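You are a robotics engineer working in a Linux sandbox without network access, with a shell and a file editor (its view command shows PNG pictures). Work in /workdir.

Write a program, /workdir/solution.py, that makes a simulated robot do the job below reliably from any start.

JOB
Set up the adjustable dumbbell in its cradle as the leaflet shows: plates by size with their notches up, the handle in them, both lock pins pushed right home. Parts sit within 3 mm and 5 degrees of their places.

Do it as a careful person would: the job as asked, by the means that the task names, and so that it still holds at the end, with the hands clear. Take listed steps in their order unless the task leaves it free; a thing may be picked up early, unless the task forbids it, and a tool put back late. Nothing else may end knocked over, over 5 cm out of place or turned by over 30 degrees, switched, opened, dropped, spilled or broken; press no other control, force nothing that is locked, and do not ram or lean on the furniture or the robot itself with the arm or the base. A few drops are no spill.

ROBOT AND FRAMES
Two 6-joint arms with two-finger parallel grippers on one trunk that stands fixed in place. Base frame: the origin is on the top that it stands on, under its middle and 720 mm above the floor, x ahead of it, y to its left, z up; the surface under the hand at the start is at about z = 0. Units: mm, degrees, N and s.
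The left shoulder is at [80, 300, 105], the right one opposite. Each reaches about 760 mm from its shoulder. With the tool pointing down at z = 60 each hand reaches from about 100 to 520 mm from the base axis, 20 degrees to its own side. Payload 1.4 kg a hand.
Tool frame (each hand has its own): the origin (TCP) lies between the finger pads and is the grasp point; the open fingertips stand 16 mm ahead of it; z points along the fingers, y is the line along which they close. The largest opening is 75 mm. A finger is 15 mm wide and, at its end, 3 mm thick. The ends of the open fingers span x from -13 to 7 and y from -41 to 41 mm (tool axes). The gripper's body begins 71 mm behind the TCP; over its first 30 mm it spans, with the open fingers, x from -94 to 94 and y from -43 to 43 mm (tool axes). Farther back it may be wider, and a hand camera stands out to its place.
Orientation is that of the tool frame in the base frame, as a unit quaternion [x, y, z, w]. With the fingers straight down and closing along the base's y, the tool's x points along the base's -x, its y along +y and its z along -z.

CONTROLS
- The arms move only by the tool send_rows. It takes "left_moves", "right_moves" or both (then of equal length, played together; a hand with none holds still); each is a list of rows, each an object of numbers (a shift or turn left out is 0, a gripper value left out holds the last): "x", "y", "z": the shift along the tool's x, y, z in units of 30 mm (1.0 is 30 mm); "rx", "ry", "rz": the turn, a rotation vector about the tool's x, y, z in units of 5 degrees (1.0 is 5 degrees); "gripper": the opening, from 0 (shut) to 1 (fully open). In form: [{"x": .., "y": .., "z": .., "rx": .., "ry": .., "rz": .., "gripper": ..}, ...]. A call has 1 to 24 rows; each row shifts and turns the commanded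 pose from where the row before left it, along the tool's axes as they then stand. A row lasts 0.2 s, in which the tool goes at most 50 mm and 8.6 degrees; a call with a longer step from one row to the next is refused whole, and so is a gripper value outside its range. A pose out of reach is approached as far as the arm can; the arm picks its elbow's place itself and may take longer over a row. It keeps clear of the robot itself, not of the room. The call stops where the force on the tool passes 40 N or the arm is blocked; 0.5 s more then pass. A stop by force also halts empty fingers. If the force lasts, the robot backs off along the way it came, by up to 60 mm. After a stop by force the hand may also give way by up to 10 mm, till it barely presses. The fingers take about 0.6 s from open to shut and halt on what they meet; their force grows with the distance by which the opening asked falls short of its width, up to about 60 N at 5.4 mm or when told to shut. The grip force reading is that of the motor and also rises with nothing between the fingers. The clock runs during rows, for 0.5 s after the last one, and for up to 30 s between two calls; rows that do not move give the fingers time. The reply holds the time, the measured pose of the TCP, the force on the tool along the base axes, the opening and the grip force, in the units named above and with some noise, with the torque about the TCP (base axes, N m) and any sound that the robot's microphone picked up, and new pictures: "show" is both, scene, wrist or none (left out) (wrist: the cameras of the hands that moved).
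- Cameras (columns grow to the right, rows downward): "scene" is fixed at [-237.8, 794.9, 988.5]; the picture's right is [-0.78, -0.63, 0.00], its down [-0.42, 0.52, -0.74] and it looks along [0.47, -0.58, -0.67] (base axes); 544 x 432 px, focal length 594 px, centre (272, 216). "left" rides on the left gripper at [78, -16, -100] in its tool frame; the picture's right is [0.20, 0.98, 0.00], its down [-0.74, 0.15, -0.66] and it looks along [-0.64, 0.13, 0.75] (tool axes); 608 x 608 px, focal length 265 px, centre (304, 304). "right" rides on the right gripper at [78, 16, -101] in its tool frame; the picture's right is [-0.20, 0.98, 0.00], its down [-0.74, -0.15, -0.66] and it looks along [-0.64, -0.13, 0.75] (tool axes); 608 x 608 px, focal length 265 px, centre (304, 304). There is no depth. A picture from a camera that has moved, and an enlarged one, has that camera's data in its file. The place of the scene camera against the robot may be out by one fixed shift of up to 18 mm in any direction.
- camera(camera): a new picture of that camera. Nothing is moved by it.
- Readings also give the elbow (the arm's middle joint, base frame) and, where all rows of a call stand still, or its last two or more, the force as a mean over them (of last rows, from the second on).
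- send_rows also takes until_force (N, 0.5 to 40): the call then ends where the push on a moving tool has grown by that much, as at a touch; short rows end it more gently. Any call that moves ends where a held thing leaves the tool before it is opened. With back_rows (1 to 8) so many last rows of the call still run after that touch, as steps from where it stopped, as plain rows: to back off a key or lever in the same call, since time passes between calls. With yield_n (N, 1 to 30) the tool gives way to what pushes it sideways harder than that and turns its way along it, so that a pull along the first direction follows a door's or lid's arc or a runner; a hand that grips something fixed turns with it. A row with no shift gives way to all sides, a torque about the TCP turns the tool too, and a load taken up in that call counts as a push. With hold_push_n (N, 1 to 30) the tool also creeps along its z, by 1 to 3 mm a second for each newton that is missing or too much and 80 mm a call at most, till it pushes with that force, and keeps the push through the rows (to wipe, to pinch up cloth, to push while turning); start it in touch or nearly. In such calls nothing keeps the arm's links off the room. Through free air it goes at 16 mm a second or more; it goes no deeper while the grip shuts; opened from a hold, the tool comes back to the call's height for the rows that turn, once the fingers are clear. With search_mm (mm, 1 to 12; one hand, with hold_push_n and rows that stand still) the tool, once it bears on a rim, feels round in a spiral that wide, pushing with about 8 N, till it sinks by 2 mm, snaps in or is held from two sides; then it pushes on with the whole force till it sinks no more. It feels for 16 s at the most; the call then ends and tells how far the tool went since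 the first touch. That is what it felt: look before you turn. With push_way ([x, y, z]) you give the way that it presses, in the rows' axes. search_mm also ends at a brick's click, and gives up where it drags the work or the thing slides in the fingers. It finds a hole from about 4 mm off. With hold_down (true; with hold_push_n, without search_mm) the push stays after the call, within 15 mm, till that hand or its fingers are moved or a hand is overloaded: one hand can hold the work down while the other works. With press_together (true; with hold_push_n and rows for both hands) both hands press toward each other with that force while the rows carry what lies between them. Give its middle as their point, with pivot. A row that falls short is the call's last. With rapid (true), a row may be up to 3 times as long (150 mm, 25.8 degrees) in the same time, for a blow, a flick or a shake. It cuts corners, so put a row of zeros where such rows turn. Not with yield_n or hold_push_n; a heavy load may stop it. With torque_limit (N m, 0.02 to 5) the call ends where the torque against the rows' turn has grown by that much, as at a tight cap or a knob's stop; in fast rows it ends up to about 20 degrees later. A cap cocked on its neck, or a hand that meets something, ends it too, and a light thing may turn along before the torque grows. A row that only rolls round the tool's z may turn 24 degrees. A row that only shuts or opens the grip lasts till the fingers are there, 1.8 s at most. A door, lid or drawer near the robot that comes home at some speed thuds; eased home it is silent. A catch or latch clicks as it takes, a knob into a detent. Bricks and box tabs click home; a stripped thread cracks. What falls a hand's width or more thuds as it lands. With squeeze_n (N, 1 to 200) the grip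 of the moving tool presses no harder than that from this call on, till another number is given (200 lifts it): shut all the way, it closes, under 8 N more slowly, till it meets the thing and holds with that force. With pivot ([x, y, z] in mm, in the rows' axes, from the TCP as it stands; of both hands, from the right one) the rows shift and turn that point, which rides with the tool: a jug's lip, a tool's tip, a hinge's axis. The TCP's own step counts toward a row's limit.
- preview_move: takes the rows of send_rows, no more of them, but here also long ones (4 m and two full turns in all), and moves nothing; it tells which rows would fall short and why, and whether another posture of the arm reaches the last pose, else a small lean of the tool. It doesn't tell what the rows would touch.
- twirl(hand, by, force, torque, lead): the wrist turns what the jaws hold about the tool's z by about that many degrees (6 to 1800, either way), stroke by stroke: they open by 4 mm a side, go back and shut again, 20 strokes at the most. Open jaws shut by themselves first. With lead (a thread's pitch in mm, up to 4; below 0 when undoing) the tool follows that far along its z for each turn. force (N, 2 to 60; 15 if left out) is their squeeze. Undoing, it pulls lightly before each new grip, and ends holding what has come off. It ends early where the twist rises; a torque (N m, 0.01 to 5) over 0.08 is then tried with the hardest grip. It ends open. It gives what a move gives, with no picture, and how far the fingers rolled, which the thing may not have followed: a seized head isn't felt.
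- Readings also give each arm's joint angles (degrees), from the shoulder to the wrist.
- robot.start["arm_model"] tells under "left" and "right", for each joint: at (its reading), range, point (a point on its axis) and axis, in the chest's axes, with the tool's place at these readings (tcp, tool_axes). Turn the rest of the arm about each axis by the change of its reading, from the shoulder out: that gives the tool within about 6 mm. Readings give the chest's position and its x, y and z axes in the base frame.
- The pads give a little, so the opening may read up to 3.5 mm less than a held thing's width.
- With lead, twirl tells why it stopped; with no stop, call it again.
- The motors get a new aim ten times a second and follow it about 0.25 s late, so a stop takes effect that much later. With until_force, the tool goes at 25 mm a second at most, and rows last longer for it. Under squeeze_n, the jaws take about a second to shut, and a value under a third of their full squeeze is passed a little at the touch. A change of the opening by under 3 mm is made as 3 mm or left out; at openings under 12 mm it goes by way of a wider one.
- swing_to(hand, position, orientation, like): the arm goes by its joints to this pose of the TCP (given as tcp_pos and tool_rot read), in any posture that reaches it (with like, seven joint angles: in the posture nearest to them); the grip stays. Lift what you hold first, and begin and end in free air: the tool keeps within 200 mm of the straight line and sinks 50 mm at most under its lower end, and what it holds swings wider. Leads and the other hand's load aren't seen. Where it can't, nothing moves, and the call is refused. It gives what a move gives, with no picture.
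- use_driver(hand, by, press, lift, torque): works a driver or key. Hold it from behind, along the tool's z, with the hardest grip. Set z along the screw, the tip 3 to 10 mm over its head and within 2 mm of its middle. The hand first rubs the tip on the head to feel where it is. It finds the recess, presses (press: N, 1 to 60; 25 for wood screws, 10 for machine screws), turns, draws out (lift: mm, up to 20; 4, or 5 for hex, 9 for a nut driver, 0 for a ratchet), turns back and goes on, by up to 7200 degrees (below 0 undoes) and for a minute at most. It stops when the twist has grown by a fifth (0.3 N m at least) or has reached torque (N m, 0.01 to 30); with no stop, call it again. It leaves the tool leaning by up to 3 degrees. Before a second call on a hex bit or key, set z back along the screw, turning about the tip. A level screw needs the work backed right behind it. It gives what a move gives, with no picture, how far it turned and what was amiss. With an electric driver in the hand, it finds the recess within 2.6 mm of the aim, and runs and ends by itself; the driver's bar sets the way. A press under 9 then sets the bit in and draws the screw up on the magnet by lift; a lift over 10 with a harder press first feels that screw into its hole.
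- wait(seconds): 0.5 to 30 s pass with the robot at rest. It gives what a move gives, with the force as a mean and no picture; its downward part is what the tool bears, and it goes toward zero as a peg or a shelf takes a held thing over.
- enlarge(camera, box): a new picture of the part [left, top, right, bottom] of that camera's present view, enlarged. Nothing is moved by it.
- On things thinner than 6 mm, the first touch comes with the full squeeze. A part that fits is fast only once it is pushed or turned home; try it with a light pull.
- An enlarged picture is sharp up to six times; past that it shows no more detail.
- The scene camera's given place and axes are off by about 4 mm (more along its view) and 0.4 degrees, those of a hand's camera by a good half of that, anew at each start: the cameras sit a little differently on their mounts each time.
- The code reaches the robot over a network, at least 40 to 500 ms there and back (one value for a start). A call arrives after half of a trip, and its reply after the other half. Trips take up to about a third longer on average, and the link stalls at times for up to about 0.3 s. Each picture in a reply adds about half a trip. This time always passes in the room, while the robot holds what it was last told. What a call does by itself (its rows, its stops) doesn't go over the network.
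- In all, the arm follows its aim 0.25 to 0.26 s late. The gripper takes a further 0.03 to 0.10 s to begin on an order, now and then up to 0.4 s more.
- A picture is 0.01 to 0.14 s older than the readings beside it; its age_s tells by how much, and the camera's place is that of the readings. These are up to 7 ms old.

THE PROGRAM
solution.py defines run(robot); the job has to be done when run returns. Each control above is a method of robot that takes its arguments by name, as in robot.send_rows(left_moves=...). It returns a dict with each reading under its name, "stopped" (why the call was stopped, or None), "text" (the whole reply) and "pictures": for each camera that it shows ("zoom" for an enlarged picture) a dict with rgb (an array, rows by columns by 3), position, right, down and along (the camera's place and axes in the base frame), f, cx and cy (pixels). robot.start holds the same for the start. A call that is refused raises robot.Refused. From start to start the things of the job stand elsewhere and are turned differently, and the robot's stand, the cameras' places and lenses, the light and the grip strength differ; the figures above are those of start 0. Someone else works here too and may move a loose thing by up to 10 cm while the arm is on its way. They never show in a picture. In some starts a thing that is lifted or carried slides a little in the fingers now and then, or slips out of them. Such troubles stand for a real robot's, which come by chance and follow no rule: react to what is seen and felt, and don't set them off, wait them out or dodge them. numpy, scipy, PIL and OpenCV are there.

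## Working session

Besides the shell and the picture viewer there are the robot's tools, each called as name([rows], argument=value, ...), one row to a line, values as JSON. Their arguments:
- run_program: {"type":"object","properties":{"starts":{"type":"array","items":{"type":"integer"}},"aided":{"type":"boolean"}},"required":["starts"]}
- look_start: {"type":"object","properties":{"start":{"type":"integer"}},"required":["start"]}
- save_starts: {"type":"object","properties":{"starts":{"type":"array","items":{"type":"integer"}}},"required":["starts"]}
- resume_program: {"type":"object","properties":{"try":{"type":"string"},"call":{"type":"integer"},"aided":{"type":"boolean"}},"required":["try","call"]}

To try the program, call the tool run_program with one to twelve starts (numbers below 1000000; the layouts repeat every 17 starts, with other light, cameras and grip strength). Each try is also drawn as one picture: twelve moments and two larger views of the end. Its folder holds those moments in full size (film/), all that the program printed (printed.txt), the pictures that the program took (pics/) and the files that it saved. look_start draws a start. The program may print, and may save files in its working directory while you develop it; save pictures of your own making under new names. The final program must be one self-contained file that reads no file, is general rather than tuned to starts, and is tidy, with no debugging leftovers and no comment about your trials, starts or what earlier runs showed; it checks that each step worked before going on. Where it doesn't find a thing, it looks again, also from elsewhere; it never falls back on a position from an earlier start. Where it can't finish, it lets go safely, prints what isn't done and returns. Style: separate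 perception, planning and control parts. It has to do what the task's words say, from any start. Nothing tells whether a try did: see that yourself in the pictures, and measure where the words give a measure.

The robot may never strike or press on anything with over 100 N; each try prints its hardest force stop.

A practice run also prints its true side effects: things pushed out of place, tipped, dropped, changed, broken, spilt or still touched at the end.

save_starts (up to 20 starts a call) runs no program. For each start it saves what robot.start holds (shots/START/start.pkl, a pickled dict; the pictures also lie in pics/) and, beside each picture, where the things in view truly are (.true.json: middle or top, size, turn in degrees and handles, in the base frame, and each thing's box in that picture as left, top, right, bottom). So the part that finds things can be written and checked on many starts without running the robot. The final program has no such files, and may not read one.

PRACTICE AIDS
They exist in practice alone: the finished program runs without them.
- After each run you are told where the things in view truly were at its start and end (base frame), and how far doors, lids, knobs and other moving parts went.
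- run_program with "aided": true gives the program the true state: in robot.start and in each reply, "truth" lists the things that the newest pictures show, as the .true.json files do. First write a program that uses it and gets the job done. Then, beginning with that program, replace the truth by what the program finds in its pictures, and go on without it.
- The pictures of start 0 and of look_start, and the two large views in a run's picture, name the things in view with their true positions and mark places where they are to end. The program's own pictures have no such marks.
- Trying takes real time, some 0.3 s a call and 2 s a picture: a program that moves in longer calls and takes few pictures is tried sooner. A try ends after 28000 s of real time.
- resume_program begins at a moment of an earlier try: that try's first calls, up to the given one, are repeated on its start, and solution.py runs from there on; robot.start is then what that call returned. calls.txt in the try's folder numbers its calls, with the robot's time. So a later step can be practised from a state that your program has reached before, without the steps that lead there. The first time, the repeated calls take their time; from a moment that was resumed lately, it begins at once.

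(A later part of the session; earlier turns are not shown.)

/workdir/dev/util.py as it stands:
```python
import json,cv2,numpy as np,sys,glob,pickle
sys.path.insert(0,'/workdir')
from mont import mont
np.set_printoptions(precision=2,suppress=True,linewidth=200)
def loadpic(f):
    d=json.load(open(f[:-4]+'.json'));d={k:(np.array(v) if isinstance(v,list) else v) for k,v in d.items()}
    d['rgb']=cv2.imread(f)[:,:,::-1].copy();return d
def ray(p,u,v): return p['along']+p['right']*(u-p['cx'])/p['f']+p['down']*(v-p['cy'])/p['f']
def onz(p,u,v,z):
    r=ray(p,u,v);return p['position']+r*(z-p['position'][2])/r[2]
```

```bash
cd /workdir/dev; cat src/f_planning.py
```

```text
# ---------------------------------------------------------------------------------------------
# Planning: the job's steps. Each one looks before it acts and checks what it has done.
# ---------------------------------------------------------------------------------------------

TRAVEL_HEIGHT = 160.0            # of an empty hand's TCP, clear of all plates
PLATE_TOPS = AXIS_HEIGHT + max(PLATE_RADIUS.values())
ATTEMPTS = 5
WORK_AREA = np.mgrid[60:540:4, -520:521:4].reshape(2, -1).T.astype(float)     # in the base frame
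# Where a hand looks from, as (fingertips, yaw, pitch) for the left hand; the right one mirrors them.
FIRST_LOOKOUTS = [((345, 110, 150), 0, 15), ((345, 210, 150), 0, 15), ((270, 110, 150), 0, 15),
                  ((420, 150, 150), 0, 22), ((345, 330, 150), 0, 15), ((190, 200, 150), 0, 15)]      # base frame
LOOKOUTS = dict(behind=((90, 275, 165), 0, 22), far_behind=((100, 370, 165), 10, 25), beside=((10, 260, 160), 0, 15),
                before=((-100, 270, 150), 0, 12), middle=((-130, 70, 150), -60, 12), near=((-190, 150, 150), -30, 15),
                over=((60, 70, 175), -20, 25), across=((-70, 300, 155), -70, 15), outside=((-90, 380, 160), 10, 15))


class Trouble(Exception):
    """A step did not go as meant."""


class Thing:
    def __init__(self, kind, place):
        self.kind, self.pose = kind, place


class Hold:
    """A thing in a hand: its pose in the tool's frame, and where it was taken from."""

    def __init__(self, arm, thing):
        self.arm, self.thing, self.origin = arm, thing, thing.pose
        self.note(thing.pose)

    @property
    def pose(self):
        return self.arm.tool @ self.inhand

    def note(self, place):
        """Takes over a measured pose; a plate always lies flat between the pads."""
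        self.inhand = inv(self.arm.tool) @ place
        if self.thing.kind in PLATES.values():
            y, z = np.sign(self.inhand[:3, 1]) * [0, 1, 0], self.inhand[:3, 2] * [1, 0, 1]
            z /= np.linalg.norm(z)
            self.inhand = pose(self.inhand[:3, 3] * [1, 0, 1], np.c_[np.cross(y, z), y, z])
        self.thing.pose = self.pose


def hand_pose(tip, yaw=0.0, pitch=0.0, tilt=0.0):
    """The tool's pose by its fingertips. Pitch points them away from the camera, tilt away from the robot."""
    down = pose(R=np.diag([-1.0, 1.0, -1.0]))
    return shift(*tip) @ turn(y=-tilt) @ turn(z=yaw) @ turn(y=-pitch) @ down @ shift(z=-FINGERTIP)


def at_height(T, z):
    return shift(z=z - T[2, 3]) @ T


def facing_ahead(T, period=180):
    """Of the poses that look alike, the one that is turned least."""
    return shift(*T[:3, 3]) @ turn(z=wrapped(heading(T), period) - heading(T)) @ pose(R=T[:3, :3])


def box_corners(middle, halves):
    return middle + (np.indices((2, 2, 2)).reshape(3, -1).T * 2 - 1) * halves


def slot_pose(end, slot):
    return shift(0, end * (FIRST_DIVIDER + SLOT_PITCH * (slot + 0.5)), AXIS_HEIGHT)


def pin_home(end):
    face = slot_pose(LEFT, 5)[1, 3] + PLATE_THICKNESS / 2
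    return turn(z=90 - 90 * end) @ shift(0, face, AXIS_HEIGHT - HOLE_DROP)


class Workplace:
    """Both arms and what is known of the things, with the skills that all steps share."""

    def __init__(self, robot):
        self.arms = {sign: Arm(robot, sign) for sign in SIDE_NAMES}
        self.cradle = CRADLE.shape       # with all that has been put into it
        self.loose = []
        self.hold = None
        self.busy = set()                # the arms that are not parked

    # Moving

    def go(self, arm, *stops, **options):
        done = arm.move(*stops, **options)
        if self.hold and self.hold.arm is arm:
            self.hold.thing.pose = self.hold.pose
            self.check_grip()
        if not done:
            raise Trouble(f'the {arm.side} arm was stopped: {arm.stopped}')

    def carry(self, *places, **options):
        """Takes the held thing through these poses."""
        self.go(self.hold.arm, *[place @ inv(self.hold.inhand) for place in places], **options)

    def travel(self, arm, goal, opening=None):
        """Takes an empty hand up, across and down to the goal."""
        self.busy.add(arm)
        stops = [at_height(T, max(T[2, 3], TRAVEL_HEIGHT)) for T in (arm.tool, goal)]
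        if np.linalg.norm(to_twist(inv(arm.tool) @ goal)[3:]) > 100:
            stops.insert(1, hand_pose((stops[0][:3, 3] + stops[1][:3, 3]) / 2, 0, 20))
        if arm.tool[2, 3] < TRAVEL_HEIGHT - 25:
            self.go(arm, stops.pop(0), pace=20)
        self.go(arm, *stops, goal, pace=30, opening=opening)

    def park(self, arm):
        """Takes a hand up out of the way, to where it overlooks the cradle's other end."""
        self.travel(arm, hand_pose((-20, arm.sign * 170, 230), -60 * arm.sign, 55, 20), FULL_OPENING)
        self.busy.discard(arm)
        self.observe(arm)

    def use(self, side):
        """The arm of this side, with the other one out of its way."""
        if self.arms[-side] in self.busy:
            self.park(self.arms[-side])
        return self.arms[side]

    # Looking

    def bodies(self, but=None):
        return [(thing.kind.shape, thing.pose) for thing in self.loose if thing is not but]

    def around(self, thing=None):
        """All that may hide the thing."""
        return [(self.cradle, np.eye(4)), *self.bodies(thing)]

    def observe(self, arm, points=None):
        view = arm.look(points)
        arm.orient(view, self.cradle, self.bodies() + self.arms[-arm.sign].fingers)
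        return view

    def go_to_lookout(self, side, lookout, frame=np.eye(4)):
        (x, y, z), yaw, pitch = lookout
        arm = self.use(side)
        self.travel(arm, frame @ hand_pose((x, side * y, z), side * yaw, pitch), FULL_OPENING)
        return arm

    def take_bearings(self, side):
        """Finds the cradle and calibrates the arm by several views of it."""
        for lookout in FIRST_LOOKOUTS:
            self.arms[side].calibration.restart(np.eye(4))
            arm = self.go_to_lookout(side, lookout)
            view = arm.look()
            for guess in likely_poses(Evidence(view, CRADLE, []), WORK_AREA[::3], 2):
                arm.calibration.restart(facing_ahead(guess))
                arm.place_view(view)
                if arm.orient(view, self.cradle, least=0.42):
                    if self.calibrate(side):
                        return
                    break
        arm.calibration.restart(np.eye(4))
        self.busy.discard(arm)
        raise Trouble('the cradle was not found')

    def calibrate(self, side):
        arm, good = self.arms[side], 0
        for tip, yaw, pitch in [((-20, 60, 115), -20, 15), ((-20, 110, 145), -80, 20), ((20, 140, 145), 15, 20)]:
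            self.go(arm, hand_pose(np.multiply(tip, [1, side, 1]), side * yaw, pitch))
            good += arm.orient(arm.look(), self.cradle, least=0.4)
        return good >= 2

    def take_stock(self, arm, view, kinds):
        """Notes the things of these kinds that show in the view and are not known yet."""
        places = apply(arm.calibration.base, np.c_[WORK_AREA, np.zeros(len(WORK_AREA))])[:, :2]
        places = places[(np.abs(places) > [60, 178]).any(1)]
        for kind in kinds:
            for place in find_all(view, kind, places, self.around()):
                if all(np.linalg.norm(place[:2, 3] - thing.pose[:2, 3]) > 15 for thing in self.loose):
                    self.loose.append(Thing(kind, facing_ahead(place, kind.period)))

    def find(self, kind, sides, first):
        """A thing of the kind on one of these sides; looks from the named lookout first, then from all."""
        def known():
            things = [thing for thing in self.loose
                      if thing.kind is kind and any(side * thing.pose[1, 3] > -60 for side in sides)]
            return min(things, key=lambda thing: abs(thing.pose[1, 3]), default=None)
        for side in sides:
            for name in sorted(LOOKOUTS, key=lambda name: name != first):
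                if not known():
                    arm = self.go_to_lookout(side, LOOKOUTS[name])
                    self.take_stock(arm, self.observe(arm), PLATES.values() if kind in PLATES.values() else [kind])
        if not known():
            raise Trouble(f'no {kind.name} was found')
        return known()

    def follow_up(self, arm, thing, slack):
        """Looks again at a thing on the bench; if it is gone, looks round for it and gives up this go."""
        view = self.observe(arm)
        place = find_near(view, thing.kind, thing.pose, np.multiply(slack, [1, 1, 0, 0, 0, 0.7]), self.around(thing))
        if place is None or np.linalg.norm(place[:2, 3] - thing.pose[:2, 3]) > 6 * slack:
            self.loose.remove(thing)
            self.take_stock(arm, view, [thing.kind])
            raise Trouble(f'the {thing.kind.name} is not where it was')
        if thing.kind in PLATES.values() and abs(heading(inv(thing.pose) @ place)) < 5:
            place = pose(place[:3, 3], thing.pose[:3, :3])      # edge on, a plate's turn shows poorly
        thing.pose = place

    def observe_slot(self, arm, plate):
        return self.observe(arm, np.r_[box_corners((0, plate[1, 3], DIVIDER_TOP), (58, 30, 0)),
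                                       box_corners(plate[:3, 3], (40, 8, 40))])

    def sight_face(self, arm, thing):
        """A plate over this arm's end of the cradle, as the other hand sees it."""
        view = self.observe(self.arms[-arm.sign], box_corners((0, thing.pose[1, 3], 90), (110, 40, 100)))
        cov = spread(6, 0.7, 6, 0.3, 10, 0.3)
        return sight(view, thing.kind.shape, thing.pose, cov, self.around(thing) + arm.fingers)

    def measure_plate(self, both_hands):
        """Measures anew how the held plate lies: its face by the other hand, its edge by the holding one."""
        hold = self.hold
        arm, thing = hold.arm, hold.thing
        face = self.sight_face(arm, thing) if both_hands else None
        view = self.observe_slot(arm, hold.pose)
        slack = 0.7
        if face:
            hold.note(face.pose if face.support > 0.3 else hold.pose)
            slack = 0.7 if face.support > 0.3 else 3
        fit = sight(view, thing.kind.shape, hold.pose, spread(slack, 1.5, slack, 0.2, slack, 0.2), self.around(thing), 0.4)
        if fit.support > 0.22:
            arm.calibration.learn_pad_plane(apply(inv(view.pose), fit.pose[:3, 3]))
        hold.note(fit.pose if fit.support > 0.22 else hold.pose)

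    # Holding

    def pick(self, arm, thing, grasp, opening, heights):
        """Comes down on a thing by stages, looking at each, and grips it."""
        self.travel(arm, shift(z=heights[0]) @ levelled(thing.pose) @ grasp, opening)
        self.follow_up(arm, thing, 5)
        for height in heights[1:]:
            self.go(arm, shift(z=height) @ levelled(thing.pose) @ grasp, pace=12)
            self.follow_up(arm, thing, 2)
        self.go(arm, levelled(thing.pose) @ grasp, pace=10)
        arm.grip(0)
        if abs(arm.width - thing.kind.grip_width + 1) > 3:
            arm.grip(opening)
            raise Trouble(f'the grip missed the {thing.kind.name}')
        self.hold = Hold(arm, thing)
        arm.bear(self.hold.inhand[:3, 3], (0, 0, -thing.kind.weight))

    def check_grip(self):
        arm, thing = self.hold.arm, self.hold.thing
        if arm.stopped:
            arm.grip(0)
        if arm.width < thing.kind.grip_width - 5:
            self.loose.remove(thing)
            self.hold = None
            arm.bear()
            raise Trouble(f'the {thing.kind.name} slipped out of the fingers')

    def look_at_held(self, cov, view=None):
        """Measures anew how the held thing lies in the fingers."""
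        hold = self.hold
        view = view or self.observe(hold.arm)
        fit = sight(view, hold.thing.kind.shape, hold.pose, cov, self.around(hold.thing), enough=0.42)
        hold.note(fit.pose if fit.support > 0.25 else hold.pose)

    def release(self, opening):
        """Lets go of the held thing, with no push left on it."""
        arm = self.hold.arm
        arm.bear()
        arm.relax()
        arm.grip(opening)
        self.hold = None

    def settle(self, thing, place, fit, tolerance):
        """Counts a thing as part of the cradle if it shows at its place."""
        if fit.support < 0.25:
            self.loose.remove(thing)
            raise Trouble(f'the {thing.kind.name} does not show at its place')
        thing.pose = fit.pose
        if (np.abs(to_twist(inv(place) @ fit.pose)) > tolerance).any():
            raise Trouble(f'the {thing.kind.name} does not sit right')
        self.loose.remove(thing)
        self.cradle = self.cradle.joined(thing.kind.shape, place)


def seat_plate(work, colour, end, slot):
    kind, radius, place = PLATES[colour], PLATE_RADIUS[colour], slot_pose(end, slot)
    arm = work.use(end)
    if not work.hold:
        thing = work.find(kind, [end], 'behind')
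        work.pick(arm, thing, hand_pose((-19, 0, radius - 12), 0, 20), 27, (137 - 2 * radius, 20))
    hold = work.hold
    thing = hold.thing
    leaning, high = turn(y=-12), PLATE_TOPS + 10 + 1.05 * radius
    hover = DIVIDER_TOP + radius - AXIS_HEIGHT + 8
    work.carry(shift(z=25) @ hold.pose, at_height(levelled(hold.pose), high) @ leaning, pace=20)
    work.carry(at_height(shift(y=-4 * end) @ place, high) @ leaning)
    work.carry(shift(0, -4 * end, hover + 14) @ place, pace=15)

    # The fingers must stay above the outer neighbour, so the plate drops the last bit by itself.
    drop = 2 if slot == 5 else 8 if slot == SLOTS[colour][0] else 14

    def bring(height, aside, both_hands=False, **options):
        work.carry(shift(0, aside, height) @ place, **options)
        work.measure_plate(both_hands)
        return to_twist(inv(place) @ hold.pose) - [0, aside, height, 0, 0, 0]

    work.measure_plate(both_hands=True)
    for aside in (0, 0, 2, -2, 4, -4):
        for k in range(4):
            off = bring(hover - 2 * k, aside, pace=6)
            if abs(off[0]) < 2.5 and abs(off[1]) < 0.7:
                break
        off = bring(drop, aside, both_hands=True, pace=5, free=False)
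        if off[2] < 4.5:
            break
        work.carry(shift(0, aside, hover + 8) @ place, pace=8)
    else:
        raise Trouble(f'the {kind.name} does not go into its slot')
    work.release(16)
    work.go(arm, at_height(arm.tool, 150), pace=15)
    thing.pose = place
    work.settle(thing, place, work.sight_face(arm, thing), [3.5, 3, 3, 4, 4, 4])


def seat_handle(work):
    place = shift(z=AXIS_HEIGHT)
    if not work.hold:
        thing = work.find(HANDLE, [RIGHT, LEFT], 'middle')
        side = LEFT if (inv(work.arms[RIGHT].calibration.base) @ thing.pose)[1, 3] > 70 else RIGHT
        grasp = hand_pose((0, 0, 0), -90 * side, 8, 16) @ shift(z=FINGERTIP - 3)
        work.pick(work.use(side), thing, grasp, 60, (100, 50))
    hold = work.hold
    arm, thing = hold.arm, hold.thing
    side = arm.sign
    watcher = work.arms[-side]
    work.carry(at_height(levelled(hold.pose), PLATE_TOPS + COLLAR_RADIUS + 16), pace=12)
    work.look_at_held(spread(2, 2, 2, 3, 3, 2))
    work.travel(watcher, hand_pose((0, -side * 235, 215), 90 * side, 35, 18), FULL_OPENING)
    work.carry(at_height(place, PLATE_TOPS + COLLAR_RADIUS + 14), pace=15)

    def miss():
        """The other hand's camera has the better view of the handle and the cradle together."""
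        work.look_at_held(spread(1, 1, 1, 3, 1, 1))
        view = work.observe(watcher)
        fit = sight(view, HANDLE.shape, hold.pose, spread(2, 2, 1.5, 0.7, 1, 0.7), work.around(thing) + arm.fingers, 0.45)
        return to_twist(inv(place) @ (fit.pose if fit.support > 0.28 else hold.pose))

    def bring(height, aside=0.0, **options):
        """Moves the handle by as much as it was last seen to be off."""
        goal = shift(0, aside, height) @ place
        work.go(arm, goal @ inv(place @ from_twist(off)) @ arm.tool, **options)
        return miss()

    def steer(height, across, along, aside=0.0):
        nonlocal off
        for k in (3, 2, 1, 0):
            off = bring(height + k, aside, pace=6)
            if abs(off[0]) + abs(off[5]) * RAD * 160 < across and abs(off[1] - aside) < along:
                break

    off = miss()
    steer(98, 4, 2)
    steer(64, 1.8, 2)
    for aside in (0, 0, 1, -1, 2, -2):
        steer(28, 3, 0.7, aside)
        off = bring(10, aside, pace=5, free=False)
        if off[2] < 14:
            break
    else:
        raise Trouble('the handle does not go down between the plates')
    off = bring(-4, pace=5, free=False)
    if off[2] > 4:
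        raise Trouble('the handle does not go down into its seats')
    work.release(45)
    work.go(arm, shift(z=100) @ arm.tool, pace=15)
    thing.pose = place
    fit = sight(work.observe(arm), HANDLE.shape, place, spread(2, 1, 3, 1, 3, 1), work.around(thing))
    work.settle(thing, place, fit, [3.5, 3, 3.5, 3, 4, 3])


def insert_pin(work, end):
    home = pin_home(end)
    if not work.hold:
        thing = work.find(PIN, [end], 'before')
        grasp = hand_pose((0, 13, 0), 90, -34) @ shift(z=5)
        work.pick(work.use(end), thing, grasp, 50, (90, 45, 15))
    hold = work.hold
    arm, thing = hold.arm, hold.thing
    work.carry(at_height(hold.pose, 60), pace=10)
    waiting = home @ shift(-55 * end, PIN_LENGTH + 60, 20)
    work.carry(waiting, pace=15)
    view = work.observe(arm)
    view.dull(apply(inv(view.pose) @ hold.pose, [(x, y, 0) for x in (-14, 14) for y in (-PIN_LENGTH - 25, -8)]))
    work.look_at_held(spread(2, 3, 3, 1.5, 0.1, 1.5), view)

    def bring(depth, aside=(0, 0), **options):
        """Aims the tip this deep into the hole; returns where it has got to."""
        work.carry(home @ shift(aside[0], PIN_LENGTH - depth, aside[1]), **options)
        work.observe(arm)
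        x, y, z = apply(inv(home) @ hold.pose, [0, -PIN_LENGTH, 0])
        return -y, np.array([x, z])

    bring(-18, pace=12)
    for aside in [(0, 0), (0, 3), (0, -3), (3, 0), (-3, 0), (0, 6), (0, -6), (3, 4), (-3, 4), (3, -4), (-3, -4)]:
        for depth in (-9, -7, -5):
            if np.linalg.norm(bring(depth, aside, pace=5)[1] - aside) < 1.2:
                break
        if bring(12, aside, pace=4, free=False)[0] > 6:
            break
    else:
        bring(-25, pace=8)
        raise Trouble('the pin does not find its hole')
    for depth in (40, 70, PIN_LENGTH):
        reached, _ = bring(depth, aside, pace=5, free=False)
    for push in (5, 10):
        arm.bear(hold.inhand[:3, 3], (0, end * push, 0))
        reached, _ = bring(PIN_LENGTH, aside, pace=5, free=False)
    work.release(40)
    work.go(arm, shift(0, end * 25, 25) @ arm.tool, pace=8)
    thing.pose = home
    view = work.observe(arm, apply(home, box_corners((0, 0, 0), (45, 45, 30))))
    fit = sight(view, PIN.shape, home, spread(0.7, 4, 0.7, 0.5, 0.1, 0.5), work.around(thing))
    work.settle(thing, home, fit, [3, 3, 3, 5, 5, 5])


def job_steps():
    """The leaflet's steps, as (what it does, function, arguments)."""
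    names = SIDE_NAMES
    steps = [(f'find the cradle with the {names[side]} hand', Workplace.take_bearings, (side,)) for side in names]
    steps += [(f'seat a {colour} plate in slot {slot + 1} of the {names[end]} end', seat_plate, (colour, end, slot))
              for colour in PLATE_RADIUS for end in names for slot in SLOTS[colour]]
    steps.append(('lay the handle in the plates', seat_handle, ()))
    return steps + [(f'push the {names[end]} lock pin home', insert_pin, (end,)) for end in names]


def attempt(work, step, arguments):
    for _ in range(ATTEMPTS):
        try:
            step(work, *arguments)
            return True
        except Trouble as trouble:
            print(f'Trouble: {trouble}.')
    return False


def run(robot):
    work = Workplace(robot)
    steps = job_steps()
    for done, (_, step, arguments) in enumerate(steps):
        if not attempt(work, step, arguments):
            print('Not done:', '; '.join(name for name, _, _ in steps[done:]))
            break
    else:
        print('The dumbbell is set up.')
    for arm in list(work.busy):
        work.park(arm)
```

```bash
cd /workdir/dev; cat trace.py dbg.py x_stats.py x_order.py show.py raw.py; cat t_rack.py; ls; ls /workdir /workdir/runs | tail -40
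```

```text
# dev-only tracing
import time as _time,traceback as _tb
_run=run;_t0=_time.time();TR={}
def _wrap(o,name,after):
    f=getattr(o,name) if not isinstance(o,dict) else o[name]
    def g(*a,**k):
        r=f(*a,**k);after(r,*a,**k);return r
    if isinstance(o,dict): o[name]=g
    else: setattr(o,name,g)
NAMES={'red':'small','blue':'medium','black':'large','orange':'dumbbell handle','yellow':'lock pin'}
def _C():
    if 'C' not in TR:
        b=inv(TR['work'].arms[1].calibration.base)[:3,3]
        if b[0]<100: return np.zeros(3)
        TR['C']=np.array([350,min((-20,-70,-120),key=lambda y:abs(y-b[1])),0.])
    return TR['C']
def _truth(shape,T):
    col=shape.pieces[0][1]
    if col not in NAMES or not robot.truth: return ''
    p=apply(T,[0,-37,0]) if col=='yellow' else T[:3,3]
    t=robot.near(NAMES[col],p+_C())
    return '' if not t else 'true-est %s y%s t%s'%((np.subtract(t['centre'],_C())-p).round(1),t.get('yaw'),t.get('tilt'))
_loc=locate
def locate(view,shape,*a,**k):
    f=_loc(view,shape,*a,**k);TR['fit']=f;return f
def _sight(f,view,shape,guess,*a,**k):
    log('  sight',robot.n,shape.pieces[0][1],'%.2f'%f.support,f.count,tw(f.pose).round(1),_truth(shape,f.pose))
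    TR['views'][-1][3].append((shape.pieces[0][1],f.pose,f.support))
_wrap(globals(),'sight',_sight)
def _look(v,a,*z): TR['views'].append([robot.n,a.side,(v.pose,a.width,a.calibration.mount),[]])
_wrap(Arm,'look',_look)
def _ori(r,a,v,*x,**k):
    log('  orient',robot.n,a.side[0],'%.2f'%TR['fit'].support,TR['fit'].count,'' if r else 'NO');TR['views'][-1][2]=(v.pose,a.width,a.calibration.mount)
_wrap(Arm,'orient',_ori)
def _mv(ok,a,*s,**k):
    g=s[-1];log('  go',robot.n,a.side[0],g[:3,3].round(),'err',np.r_[a.tool[:3,3]-g[:3,3],tw(a.tool@inv(g))[3:]].round(1),'F',a.force,'w',a.width,'' if ok else 'STOPPED %s q %s'%(a.stopped,a.q.round()))
    if not ok: log(robot.last['text'][:300])
    for l in robot.last['text'].split('\n'):
        if 'sound' in l or 'heard' in l: log('   ',l)
_wrap(Arm,'move',_mv)
_wrap(Arm,'grip',lambda r,a,o,*x,**k:log('  grip',robot.n,o,a.width,[l for l in robot.last['text'].split('\n') if 'sound' in l or 'heard' in l] or ''))
_wrap(globals(),'find_all',lambda r,v,kind,*a:log(' found',kind.name,[tw(T).round().tolist() for T in r]))
_att=attempt
def attempt(work,step,arguments):
    TR['work']=work
    key=(step.__name__,arguments)
    if TR.get('skip') and key!=TR['skip']: return True
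    TR['skip']=None
    if STOP_AT and STOP_AT(key): return False
    def st(w,*a):
        log('==',key,'call',robot.n,'t',robot.last.get('time'),'real %.0f'%(_time.time()-_t0))
        TR['states'][robot.n]=(key,_dump(w))
        try: step(w,*a)
        except Trouble as t: log('TROUBLE',robot.n,t);raise
    return _att(work,st,arguments)
def _dump(w):
    h=w.hold
    return pickle.dumps(dict(arms={e:(a.calibration.state,a.calibration.cov,a.calibration.nominal_mount,a.calibration.cradle,a.aim,a.bias,a.load) for e,a in w.arms.items()},
      pieces=w.cradle.pieces,loose=[(t.kind.name,t.pose) for t in w.loose],busy=[a.side for a in w.busy],hold=h and (h.arm.side,w.loose.index(h.thing),h.inhand,h.origin)))
_init=Workplace.__init__
def _winit(w,r):
    _init(w,r);TR['work']=w
    if RESUME:
        key,d=pickle.load(open('/workdir/runs/%s/trace.pkl'%RESUME[0],'rb'))['states'][RESUME[1]];d=pickle.loads(d);TR['skip']=key;robot.n=RESUME[1]
        for e,x in d['arms'].items():
            a=w.arms[e];c=a.calibration;c.state,c.cov,c.nominal_mount,c.cradle,a.aim,a.bias,a.load=x
        K={k.name:k for k in [HANDLE,PIN,*PLATES.values()]};A={a.side:a for a in w.arms.values()}
        w.cradle=Shape(d['pieces']);w.loose=[Thing(K[n],T) for n,T in d['loose']];w.busy={A[s] for s in d['busy']}
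        if d['hold']:
            s,k,H,o=d['hold'];w.hold=Hold(A[s],w.loose[k]);w.hold.inhand,w.hold.origin=H,o
Workplace.__init__=_winit
def run(r):
    global robot
    robot=Rec(r);TR.update(views=[],states={})
    if RESUME: full_start(robot);robot.n=0
    try: _run(robot)
    except Exception: log(_tb.format_exc());raise
    finally:
        robot.save();pickle.dump(dict(views=TR['views'],states=TR['states']),open('trace.pkl','wb'))
        for a in TR['work'].arms.values(): log('cal',a.calibration.state[:18].round(1))
        log('END calls',robot.n,'t',robot.last.get('time'),'real %.0f'%(_time.time()-_t0))
import pickle,time as _time
np.set_printoptions(precision=2,suppress=True,linewidth=220)
LOG=open('log.txt','w')
def log(*a): print(*a,file=LOG,flush=True)
_N=[0]
def snap(view,bodies,tag='',s=1):
    img=cv2.resize(np.uint8(255*(view.rgb[:,:,::-1]/255.)**.7),None,fx=s,fy=s,interpolation=cv2.INTER_CUBIC)
    for k,(sh,T) in enumerate(bodies):
        col=[(0,255,0),(0,255,255),(255,0,255)][min(k,2)]
        for u in view.pixels(apply(T,visible_edges(view,sh,T,bodies[:k]+bodies[k+1:],4).points)): cv2.circle(img,tuple(int(x) for x in ((u+.5)*s-.5)*16),9,col,-1,cv2.LINE_AA,4)
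    _N[0]+=1;cv2.putText(img,tag,(4,600*s),0,.5,(0,255,255));cv2.imwrite('s%03d.jpg'%_N[0],img,[1,92])
def tw(T): return to_twist(T)
def truths(reply,name):
    t=reply.get('truth') or []
    if isinstance(t,dict): t=t.get('things',[])
    return [x for x in t if name in x['name']]
class Rec:
    """records calls"""
    def __init__(s,robot):
        s.r=robot;s.start=robot.start;s.Refused=robot.Refused;s.calls=[];s.last=robot.start;s.truth=robot.start.get('truth');s.n=0
    def __getattr__(s,name):
        f=getattr(s.r,name)
        def g(**k):
            o=f(**k);s.n+=1;s.last=o
            if o.get('pictures'): s.truth=o.get('truth')
            s.calls.append((s.n,name,k,{a:b for a,b in o.items() if a not in('pictures','text')},s.note));return o
        return g
    note=None
    def save(s): pickle.dump((s.calls,{a:b for a,b in s.start.items() if a!='pictures'}),open('calls.pkl','wb'))
    def near(s,name,p):
        t=truths({'truth':s.truth},name)
        if not t: return None
        t=min(t,key=lambda t:np.linalg.norm(np.subtract(t['centre'],p)));return t
def full_start(robot):
    st=dict(robot.start);st['pictures']=dict(st.get('pictures') or {})
    for h in('left','right'):
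        if h not in st['pictures']: st['pictures'][h]=robot.camera(camera=h)['pictures'][h]
    robot.start=st
_cg=Workplace.check_grip
class Halt(Exception): pass
def _cg2(w):
    try: _cg(w)
    except Trouble as t:
        log('SLIP',robot.n,t,robot.last['text'][:400].replace('\n',' | '))
        robot.wait(seconds=1);robot.camera(camera='scene');log('SLIPTRUTH',[(x['name'],x['centre'],x.get('yaw'),x.get('tilt')) for x in truths({'truth':robot.truth},'') if 'plate' in x['name'] or 'pin' in x['name'] or 'handle' in x['name']])
        raise Halt()
Workplace.check_grip=_cg2
_run0=run
def run(r):
    try: _run0(r)
    except Halt: print('halted at slip')
ATTEMPTS=2
_js=job_steps
def job_steps():
    s=_js();return s[:2]+[s[k] for k in (2,10,11,4,8,12)]
ATTEMPTS=2
"""show.py run cols scale crop call..."""
from core import *
import re,os
KIND={k.colour:k for k in[HANDLE,PIN,*PLATES.values()]}
def getview(run,n):
    tr=pickle.load(open(f'../runs/{run}/trace.pkl','rb'));fs=[f for f in sorted(glob.glob(f'../runs/{run}/pics/*.png'),key=lambda f:int(os.path.basename(f).split('_')[0])) if re.search(r'(left|right|zoom).*png',f)]
    fs=fs[len(fs)-len(tr['views']):];k=[v[0] for v in tr['views']].index(n);_,side,(P,w,M),fits=tr['views'][k]
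    v=View(loadpic(fs[k]));v.pose=P;v.add_hand(inv(M),w);v.fits=fits;v.file=fs[k];v.doubt=spread(.7,.15);v.mount=M;v.width=w;return v
if __name__=='__main__':
    run=sys.argv[1];cols=int(sys.argv[2]);s=float(sys.argv[3]);crop=eval(sys.argv[4]);ims=[]
    for n in sys.argv[5:]:
        v=getview(run,int(n));im=cv2.resize(np.uint8(255*(v.rgb[:,:,::-1]/255.)**.7),None,fx=s,fy=s,interpolation=cv2.INTER_CUBIC)
        if v.fits:
            c,T,_=max(v.fits,key=lambda f:f[2]);draw(v,KIND[c].shape,inv(v.pose)@T,img=im,s=s)
        im=im[int(crop[1]*s):int(crop[3]*s),int(crop[0]*s):int(crop[2]*s)].copy();cv2.putText(im,n,(4,16),0,.55,(0,255,255));ims.append(im)
    ims+=[ims[0]*0]*(-len(ims)%cols);cv2.imwrite('/tmp/a.png',np.vstack([np.hstack(ims[k:k+cols]) for k in range(0,len(ims),cols)]))
_TR={}
def truth_at(run,n):
    if run not in _TR: _TR[run]=pickle.load(open(f'../runs/{run}/calls.pkl','rb'))[0]
    t=[c for c in _TR[run] if c[0]==n][0][3]['truth'];return t['things'] if isinstance(t,dict) else t
def state_at(run,n):
    st=pickle.load(open(f'../runs/{run}/trace.pkl','rb'))['states'];k=max(k for k in st if k<n);return st[k][0],pickle.loads(st[k][1])
def resized(v,s):
    p=dict(rgb=cv2.resize(v.rgb,None,fx=s,fy=s,interpolation=cv2.INTER_AREA),position=v.reported[:3,3],right=v.reported[:3,0],down=v.reported[:3,1],along=v.reported[:3,2]);s=p['rgb'].shape[0]/v.rgb.shape[0]
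    p.update(f=v.f*s,cx=(v.centre[0]+.5)*s,cy=(v.centre[1]+.5)*s);w=View(p);w.pose,w.doubt,w.fits=v.pose,v.doubt,v.fits;w.add_hand(inv(v.mount),v.width);return w
"""raw.py run cols scale call... : plain pictures"""
from show import *
run=sys.argv[1];cols=int(sys.argv[2]);s=float(sys.argv[3]);ims=[]
for n in sys.argv[4:]:
    r=run
    if ':' in n: r,n=n.split(':')
    v=getview(r,int(n));im=cv2.resize(np.uint8(255*(v.rgb[:,:,::-1]/255.)**.7),(int(608*s),)*2,interpolation=cv2.INTER_AREA);cv2.putText(im,n,(4,16),0,.55,(0,255,255));ims.append(im)
ims+=[ims[0]*0]*(-len(ims)%cols);cv2.imwrite('/tmp/a.png',np.vstack([np.hstack(ims[k:k+cols]) for k in range(0,len(ims),cols)]))
from show import *
def rack(L,H,g,e,x0=105):
    ys=[180+38*k for k in range(6)];pr=[(rectangle(x0-L,x0+L,0,5),e*(ys[0]-g-12),e*(ys[-1]+g+12),'wood')]
    b=[ys[0]-g-10]+[y+s*g for y in ys for s in(-1,1)]+[ys[-1]+g+10]
    for a,c in zip(b[::2],b[1::2]): pr.append((rectangle(x0-L,x0+L,5,H),e*a,e*c,'wood'))
    return prisms_shape(pr)
L,H,g=map(float,sys.argv[1:4]);ims=[]
for run,n,e,c in(('019_start103',402,-1,(105,-240,20)),('019_start101',250,-1,(105,-240,20)),('019_start101',397,1,(105,270,20))):
    v=getview(run,n);s=3;im=draw(v,rack(L,H,g,e),inv(v.pose),s=s,sp=3);u=(v.pixels(apply(inv(v.pose),c))*s).astype(int)
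    im=cv2.copyMakeBorder(im,400,400,400,400,0);ims.append(im[u[1]+100:u[1]+700,u[0]+100:u[0]+700])
cv2.imwrite('/tmp/a.png',np.hstack(ims))
an3.py
an3_006_start13.pkl
an3_006_start7.pkl
an3_006_start9.pkl
an3b.py
an3c.py
an3d.py
an4.py
build.sh
cfg.py
cls.py
colours.pkl
common.py
core.py
cr0.pkl
cr1.pkl
cr1.py
cradle_cal.py
dbg.py
e1.py
e10.py
e2.py
e3.py
e4.py
e5.py
e6.py
e7.py
e8.py
e9.py
fing.py
kin.py
mk.sh
pinfit.py
pinfit2.py
raw.py
reach.py
rect.py
show.py
src
src_018
sv.py
t1.py
t_col.py
t_cr.py
t_find.py
t_own.py
t_own2.py
t_own3.py
t_own4.py
t_rack.py
trace.py
util.py
vis0.py
x_order.py
x_stats.py
xlib.py
/workdir/runs:
002_start1
003_start4
004_start4
005_start4
006_start13
006_start7
006_start9
007_start4
008_start11
008_start4
009_start4
010_start4
011_start4
012_start4
013_start4
014_start1
015_start1
016_start2
016_start28
016_start3
016_start40
016_start5
016_start59
017_start28
017_start3
018_start28
018_start5
019_start101
019_start102
019_start103
019_start104
019_start105
019_start106
019_start107
019_start108
019_start109
019_start110
019_start111
019_start112
```

View /workdir/start0/pics/000_scene.png

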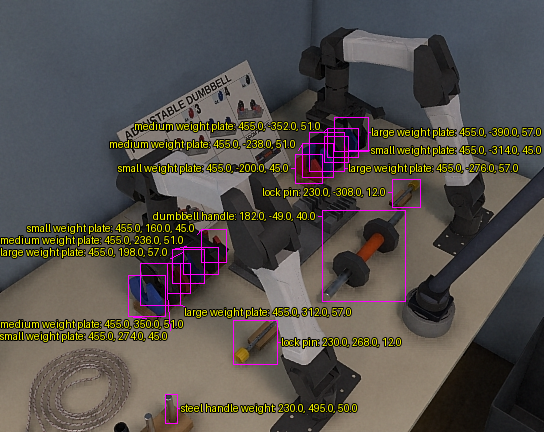

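```bash
cd /workdir/runs; ls 019_start104 019_start104/film; grep -v "orient.*NO$" 019_start104/log.txt | tail -22; echo; grep -v "orient.*NO$" 019_start108/log.txt | tail -14; cat /workdir/dev/core.py; cat /workdir/dev/reach.py | head -40
```

```text
019_start104:
calls.pkl
calls.txt
film
film.png
log.txt
pics
printed.txt
solution.py
trace.pkl

019_start104/film:
00_0s.png
01_24s.png
02_45s.png
03_65s.png
04_84s.png
05_100s.png
06_111s.png
07_135s.png
08_159s.png
09_189s.png
10_212s.png
11_236s.png
  go 149 l [ 85. 370. 142.] err [-0.4 -1.6  3.4  0.3 -0.6 -0.1] F [ 1.2 -0.7  0.3] w 26.5 
  sight 150 blue 0.53 137 [108.8 375.1  48.7  -0.2   0.4   2.7] true-est [-3.8 -5.1  2.3] y-90.0 t0
  go 151 l [ 84. 375. 118.] err [ 1.1 -0.5  0.2 -0.2  0.  -0. ] F [-0.2  0.   1.8] w 26.5 
  sight 152 blue 0.47 146 [108.8 374.8  48.8  -0.2   0.2   1.8] true-est [-3.8 -4.8  2.2] y-90.0 t0
  go 153 l [ 84. 375.  98.] err [-0.7 -0.1 -1.   0.3  0.   0.3] F [ 1.4  0.6 -0.5] w 26.5 
  grip 154 0 9.8 
  go 155 l [ 74. 373. 214.] err [10.2  1.2  0.4  0.3 -2.2  0.2] F [-1.1  0.1 -1.9] w 0.0 STOPPED stopped in row 7 (left hand): the held thing left the tool; the commanded pose is now the measured one q [ 0.  2. 85. 58. 92.  2.]
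time: 233.5
left_tcp_pos: [432.3, 303.1, 214.3]
left_tool_rot: [-0.018, 0.956, 0.012, 0.294]
left_contact_force: [-1.1, 0.1, -1.9]
left_wrist_torque: [-0.03, -0.07, 0.0]
left_width: 0.0
left_gripper_force: 40.2
left_joint angles: [0.2, 2.4, 0.0, 85.5, 57.9, 91.9, 1.7]
left_elbow: [91.0, 299.8, 369.0
  grip 156 0 0.0 
SLIP 156 the blue plate slipped out of the fingers time: 234.3 | left_tcp_pos: [432.4, 303.4, 214.1] | left_tool_rot: [-0.018, 0.956, 0.011, 0.294] | left_contact_force: [-0.6, 0.1, -0.3] | left_mean force: [-0.06, 0.1, -0.08] | left_wrist_torque: [-0.02, -0.02, 0.0] | left_width: 0.0 | left_gripper_force: 40.0 | left_joint angles: [0.1, 2.4, 0.0, 85.5, 57.9, 91.9, 1.7] | left_elbow: [91.0, 299.8, 369.0] | right_tcp_pos: [317.3, -250.9, 241.6] | right_tool_rot: [-0.457
SLIPTRUTH [('large weight plate', [451.0, 262.0, 57.0], -89.0, 0), ('large weight plate', [455.0, 148.0, 57.0], -90.0, 0), ('medium weight plate', [541.0, 224.0, 5.0], -47.0, 90), ('medium weight plate', [351.0, 55.0, 62.0], -90.0, 0), ('small weight plate', [350.0, 83.0, 62.0], -90.0, 0), ('small weight plate', [350.0, 69.0, 62.0], -90.0, 0), ('lock pin', [230.0, 218.0, 12.0], -1.0, 90), ('large weight plate', [455.0, -440.0, 57.0], -90.0, 0), ('large weight plate', [455.0, -326.0, 57.0], -90.0, 0), ('medium weight plate', [455.0, -288.0, 51.0], -90.0, 0), ('medium weight plate', [455.0, -402.0, 51.0], -90.0, 0), ('small weight plate', [351.0, -223.0, 62.0], -90.0, 0), ('small weight plate', [350.0, -209.0, 62.0], -90.0, 0), ('lock pin', [230.0, -358.0, 12.0], -179.0, 90), ('dumbbell handle', [249.0, -92.0, 40.0], 87.0, 0), ('steel handle weight', [230.0, 445.0, 50.0], -90.0, 0)]
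cal [-0.3  0.6  0.1 -0.6 -1.7 -1.   1.1  0.   2.   0.1 -0.  -0.1 -2.8 -5.1 -0.1 -0.4  0.2 -0.8]
cal [ -0.5   0.6   0.6   0.4   0.1  -2.8  -1.2   0.7  -2.6   0.3  -0.   -0.  -15.9  -9.6  -0.9   0.4   0.1   2.4]
END calls 158 t None real 253

left_tcp_pos: [315.0, 163.5, 249.6]
left_tool_rot: [0.467, 0.684, -0.139, 0.543]
left_contact_force: [-0.6, 0.3, 1.2]
left_wrist_torque: [-0.01, 0.02, 0.05]
left_width: 75.0
left_gripper_force: 0.1
left_joint angles: [15.5, -40.1, 0.0, 126.6, 29.1, 59.5, -33.6]
left_elbow: [-85.1, 340.3,
  grip 102 0 0.0 
SLIP 102 the red plate slipped out of the fingers time: 157.6 | left_tcp_pos: [314.9, 163.4, 249.4] | left_tool_rot: [0.467, 0.684, -0.14, 0.543] | left_contact_force: [-0.1, -0.1, -0.4] | left_mean force: [-0.27, -0.25, -0.29] | left_wrist_torque: [0.01, 0.0, 0.0] | left_width: 75.0 | left_gripper_force: 0.1 | left_joint angles: [15.6, -40.1, 0.0, 126.6, 29.1, 59.5, -33.6] | left_elbow: [-83.9, 340.1, 306.9] | right_tcp_pos: [438.8, -312.2, 150.9] | right_tool_rot: [
SLIPTRUTH [('large weight plate', [455.0, 312.0, 57.0], -90.0, 0), ('large weight plate', [455.0, 198.0, 57.0], -90.0, 0), ('medium weight plate', [455.0, 350.0, 51.0], -90.0, 0), ('medium weight plate', [455.0, 236.0, 51.0], -90.0, 0), ('small weight plate', [350.0, 133.0, 62.0], -90.0, 0), ('small weight plate', [350.0, 119.0, 62.0], -90.0, 0), ('lock pin', [230.0, 268.0, 12.0], -1.0, 90), ('large weight plate', [455.0, -390.0, 57.0], -90.0, 0), ('large weight plate', [455.0, -276.0, 57.0], -90.0, 0), ('medium weight plate', [455.0, -238.0, 51.0], -90.0, 0), ('medium weight plate', [455.0, -352.0, 51.0], -90.0, 0), ('small weight plate', [349.0, -173.0, 62.0], -90.0, 0), ('small weight plate', [451.0, -314.0, 45.0], -91.0, 0), ('lock pin', [230.0, -308.0, 12.0], -179.0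, 90), ('dumbbell handle', [224.0, -39.0, 40.0], 78.0, 0)]
cal [-0.7 -0.4  1.6  1.  -1.  -0.5  2.4  2.6  4.5 -0.2  0.1  0.  -8.8 13.1  0.2 -0.2  0.2 -0.1]
cal [ 0.3 -0.4  0.1 -0.7  1.1  2.6  2.   0.2  0.3 -0.1  0.  -0.  13.6  3.  -0.1 -0.   0.1 -3.2]
END calls 104 t None real 163
import glob as _g
for _f in sorted(_g.glob('/workdir/dev/src/*.py')): exec(compile(open(_f).read(),_f,'exec'))
from util import *
def draw(v,shape,T,others=(),img=None,col=(0,255,0),s=1,sp=3):
    if img is None: img=cv2.resize(np.uint8(255*(v.rgb[:,:,::-1]/255.)**.75),None,fx=s,fy=s,interpolation=cv2.INTER_CUBIC)
    for u in v.pixels(apply(T,visible_edges(v,shape,T,others,sp).points)): cv2.circle(img,tuple(int(x) for x in ((u+.5)*s-.5)*16),10,col,-1,cv2.LINE_AA,4)
    return img
from core import *
DOWN=pose(R=np.diag([-1.,1,-1]))
def hand(p,yaw=0,pitch=0,tilt=0): return shift(*p)@turn(y=-tilt)@turn(z=yaw)@turn(y=-pitch)@DOWN@shift(z=-FINGERTIP)
st=pickle.load(open('../shots/0/start.pkl','rb'));K={e:Chain(st['arm_model'][h],shift(z=105)) for e,h in((1,'left'),(-1,'right'))}
def sol(e,p,yaw,pitch,tilt):
    k=K[e];q=k.at.copy();T0=k.forward(q)[0];T=hand(p,yaw,pitch,tilt)
    for s in(.25,.5,.75,1): q=k.inverse(between(T0,T,s),q)
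    m=np.minimum(q-k.limits[:,0],k.limits[:,1]-q);err=np.linalg.norm(k.forward(q)[0][:3,3]-T[:3,3])
    return q,m.min() if err<.1 else -99,m.argmin()
if __name__=='__main__':
  for e in(1,-1):
    for flip,pitch in((1,20),(1,30),(1,38),(-1,0),(-1,-15),(-1,-30)):
        yaw=-90*e*flip
        for y0 in(-20,-120):
            s=''
            for name,p in(('pick',(230,y0+e*335,9)),('lift',(230,y0+e*335,70)),('pre',(350,y0+e*280,33)),('in',(350,y0+e*180,33))):
                s+=' %s '%name+' '.join('%3d/%d'%sol(e,p,yaw,pitch,t)[1:] for t in(-20,0,20,35))
            print(e,flip,'%3d %4d'%(pitch,y0),s)
```

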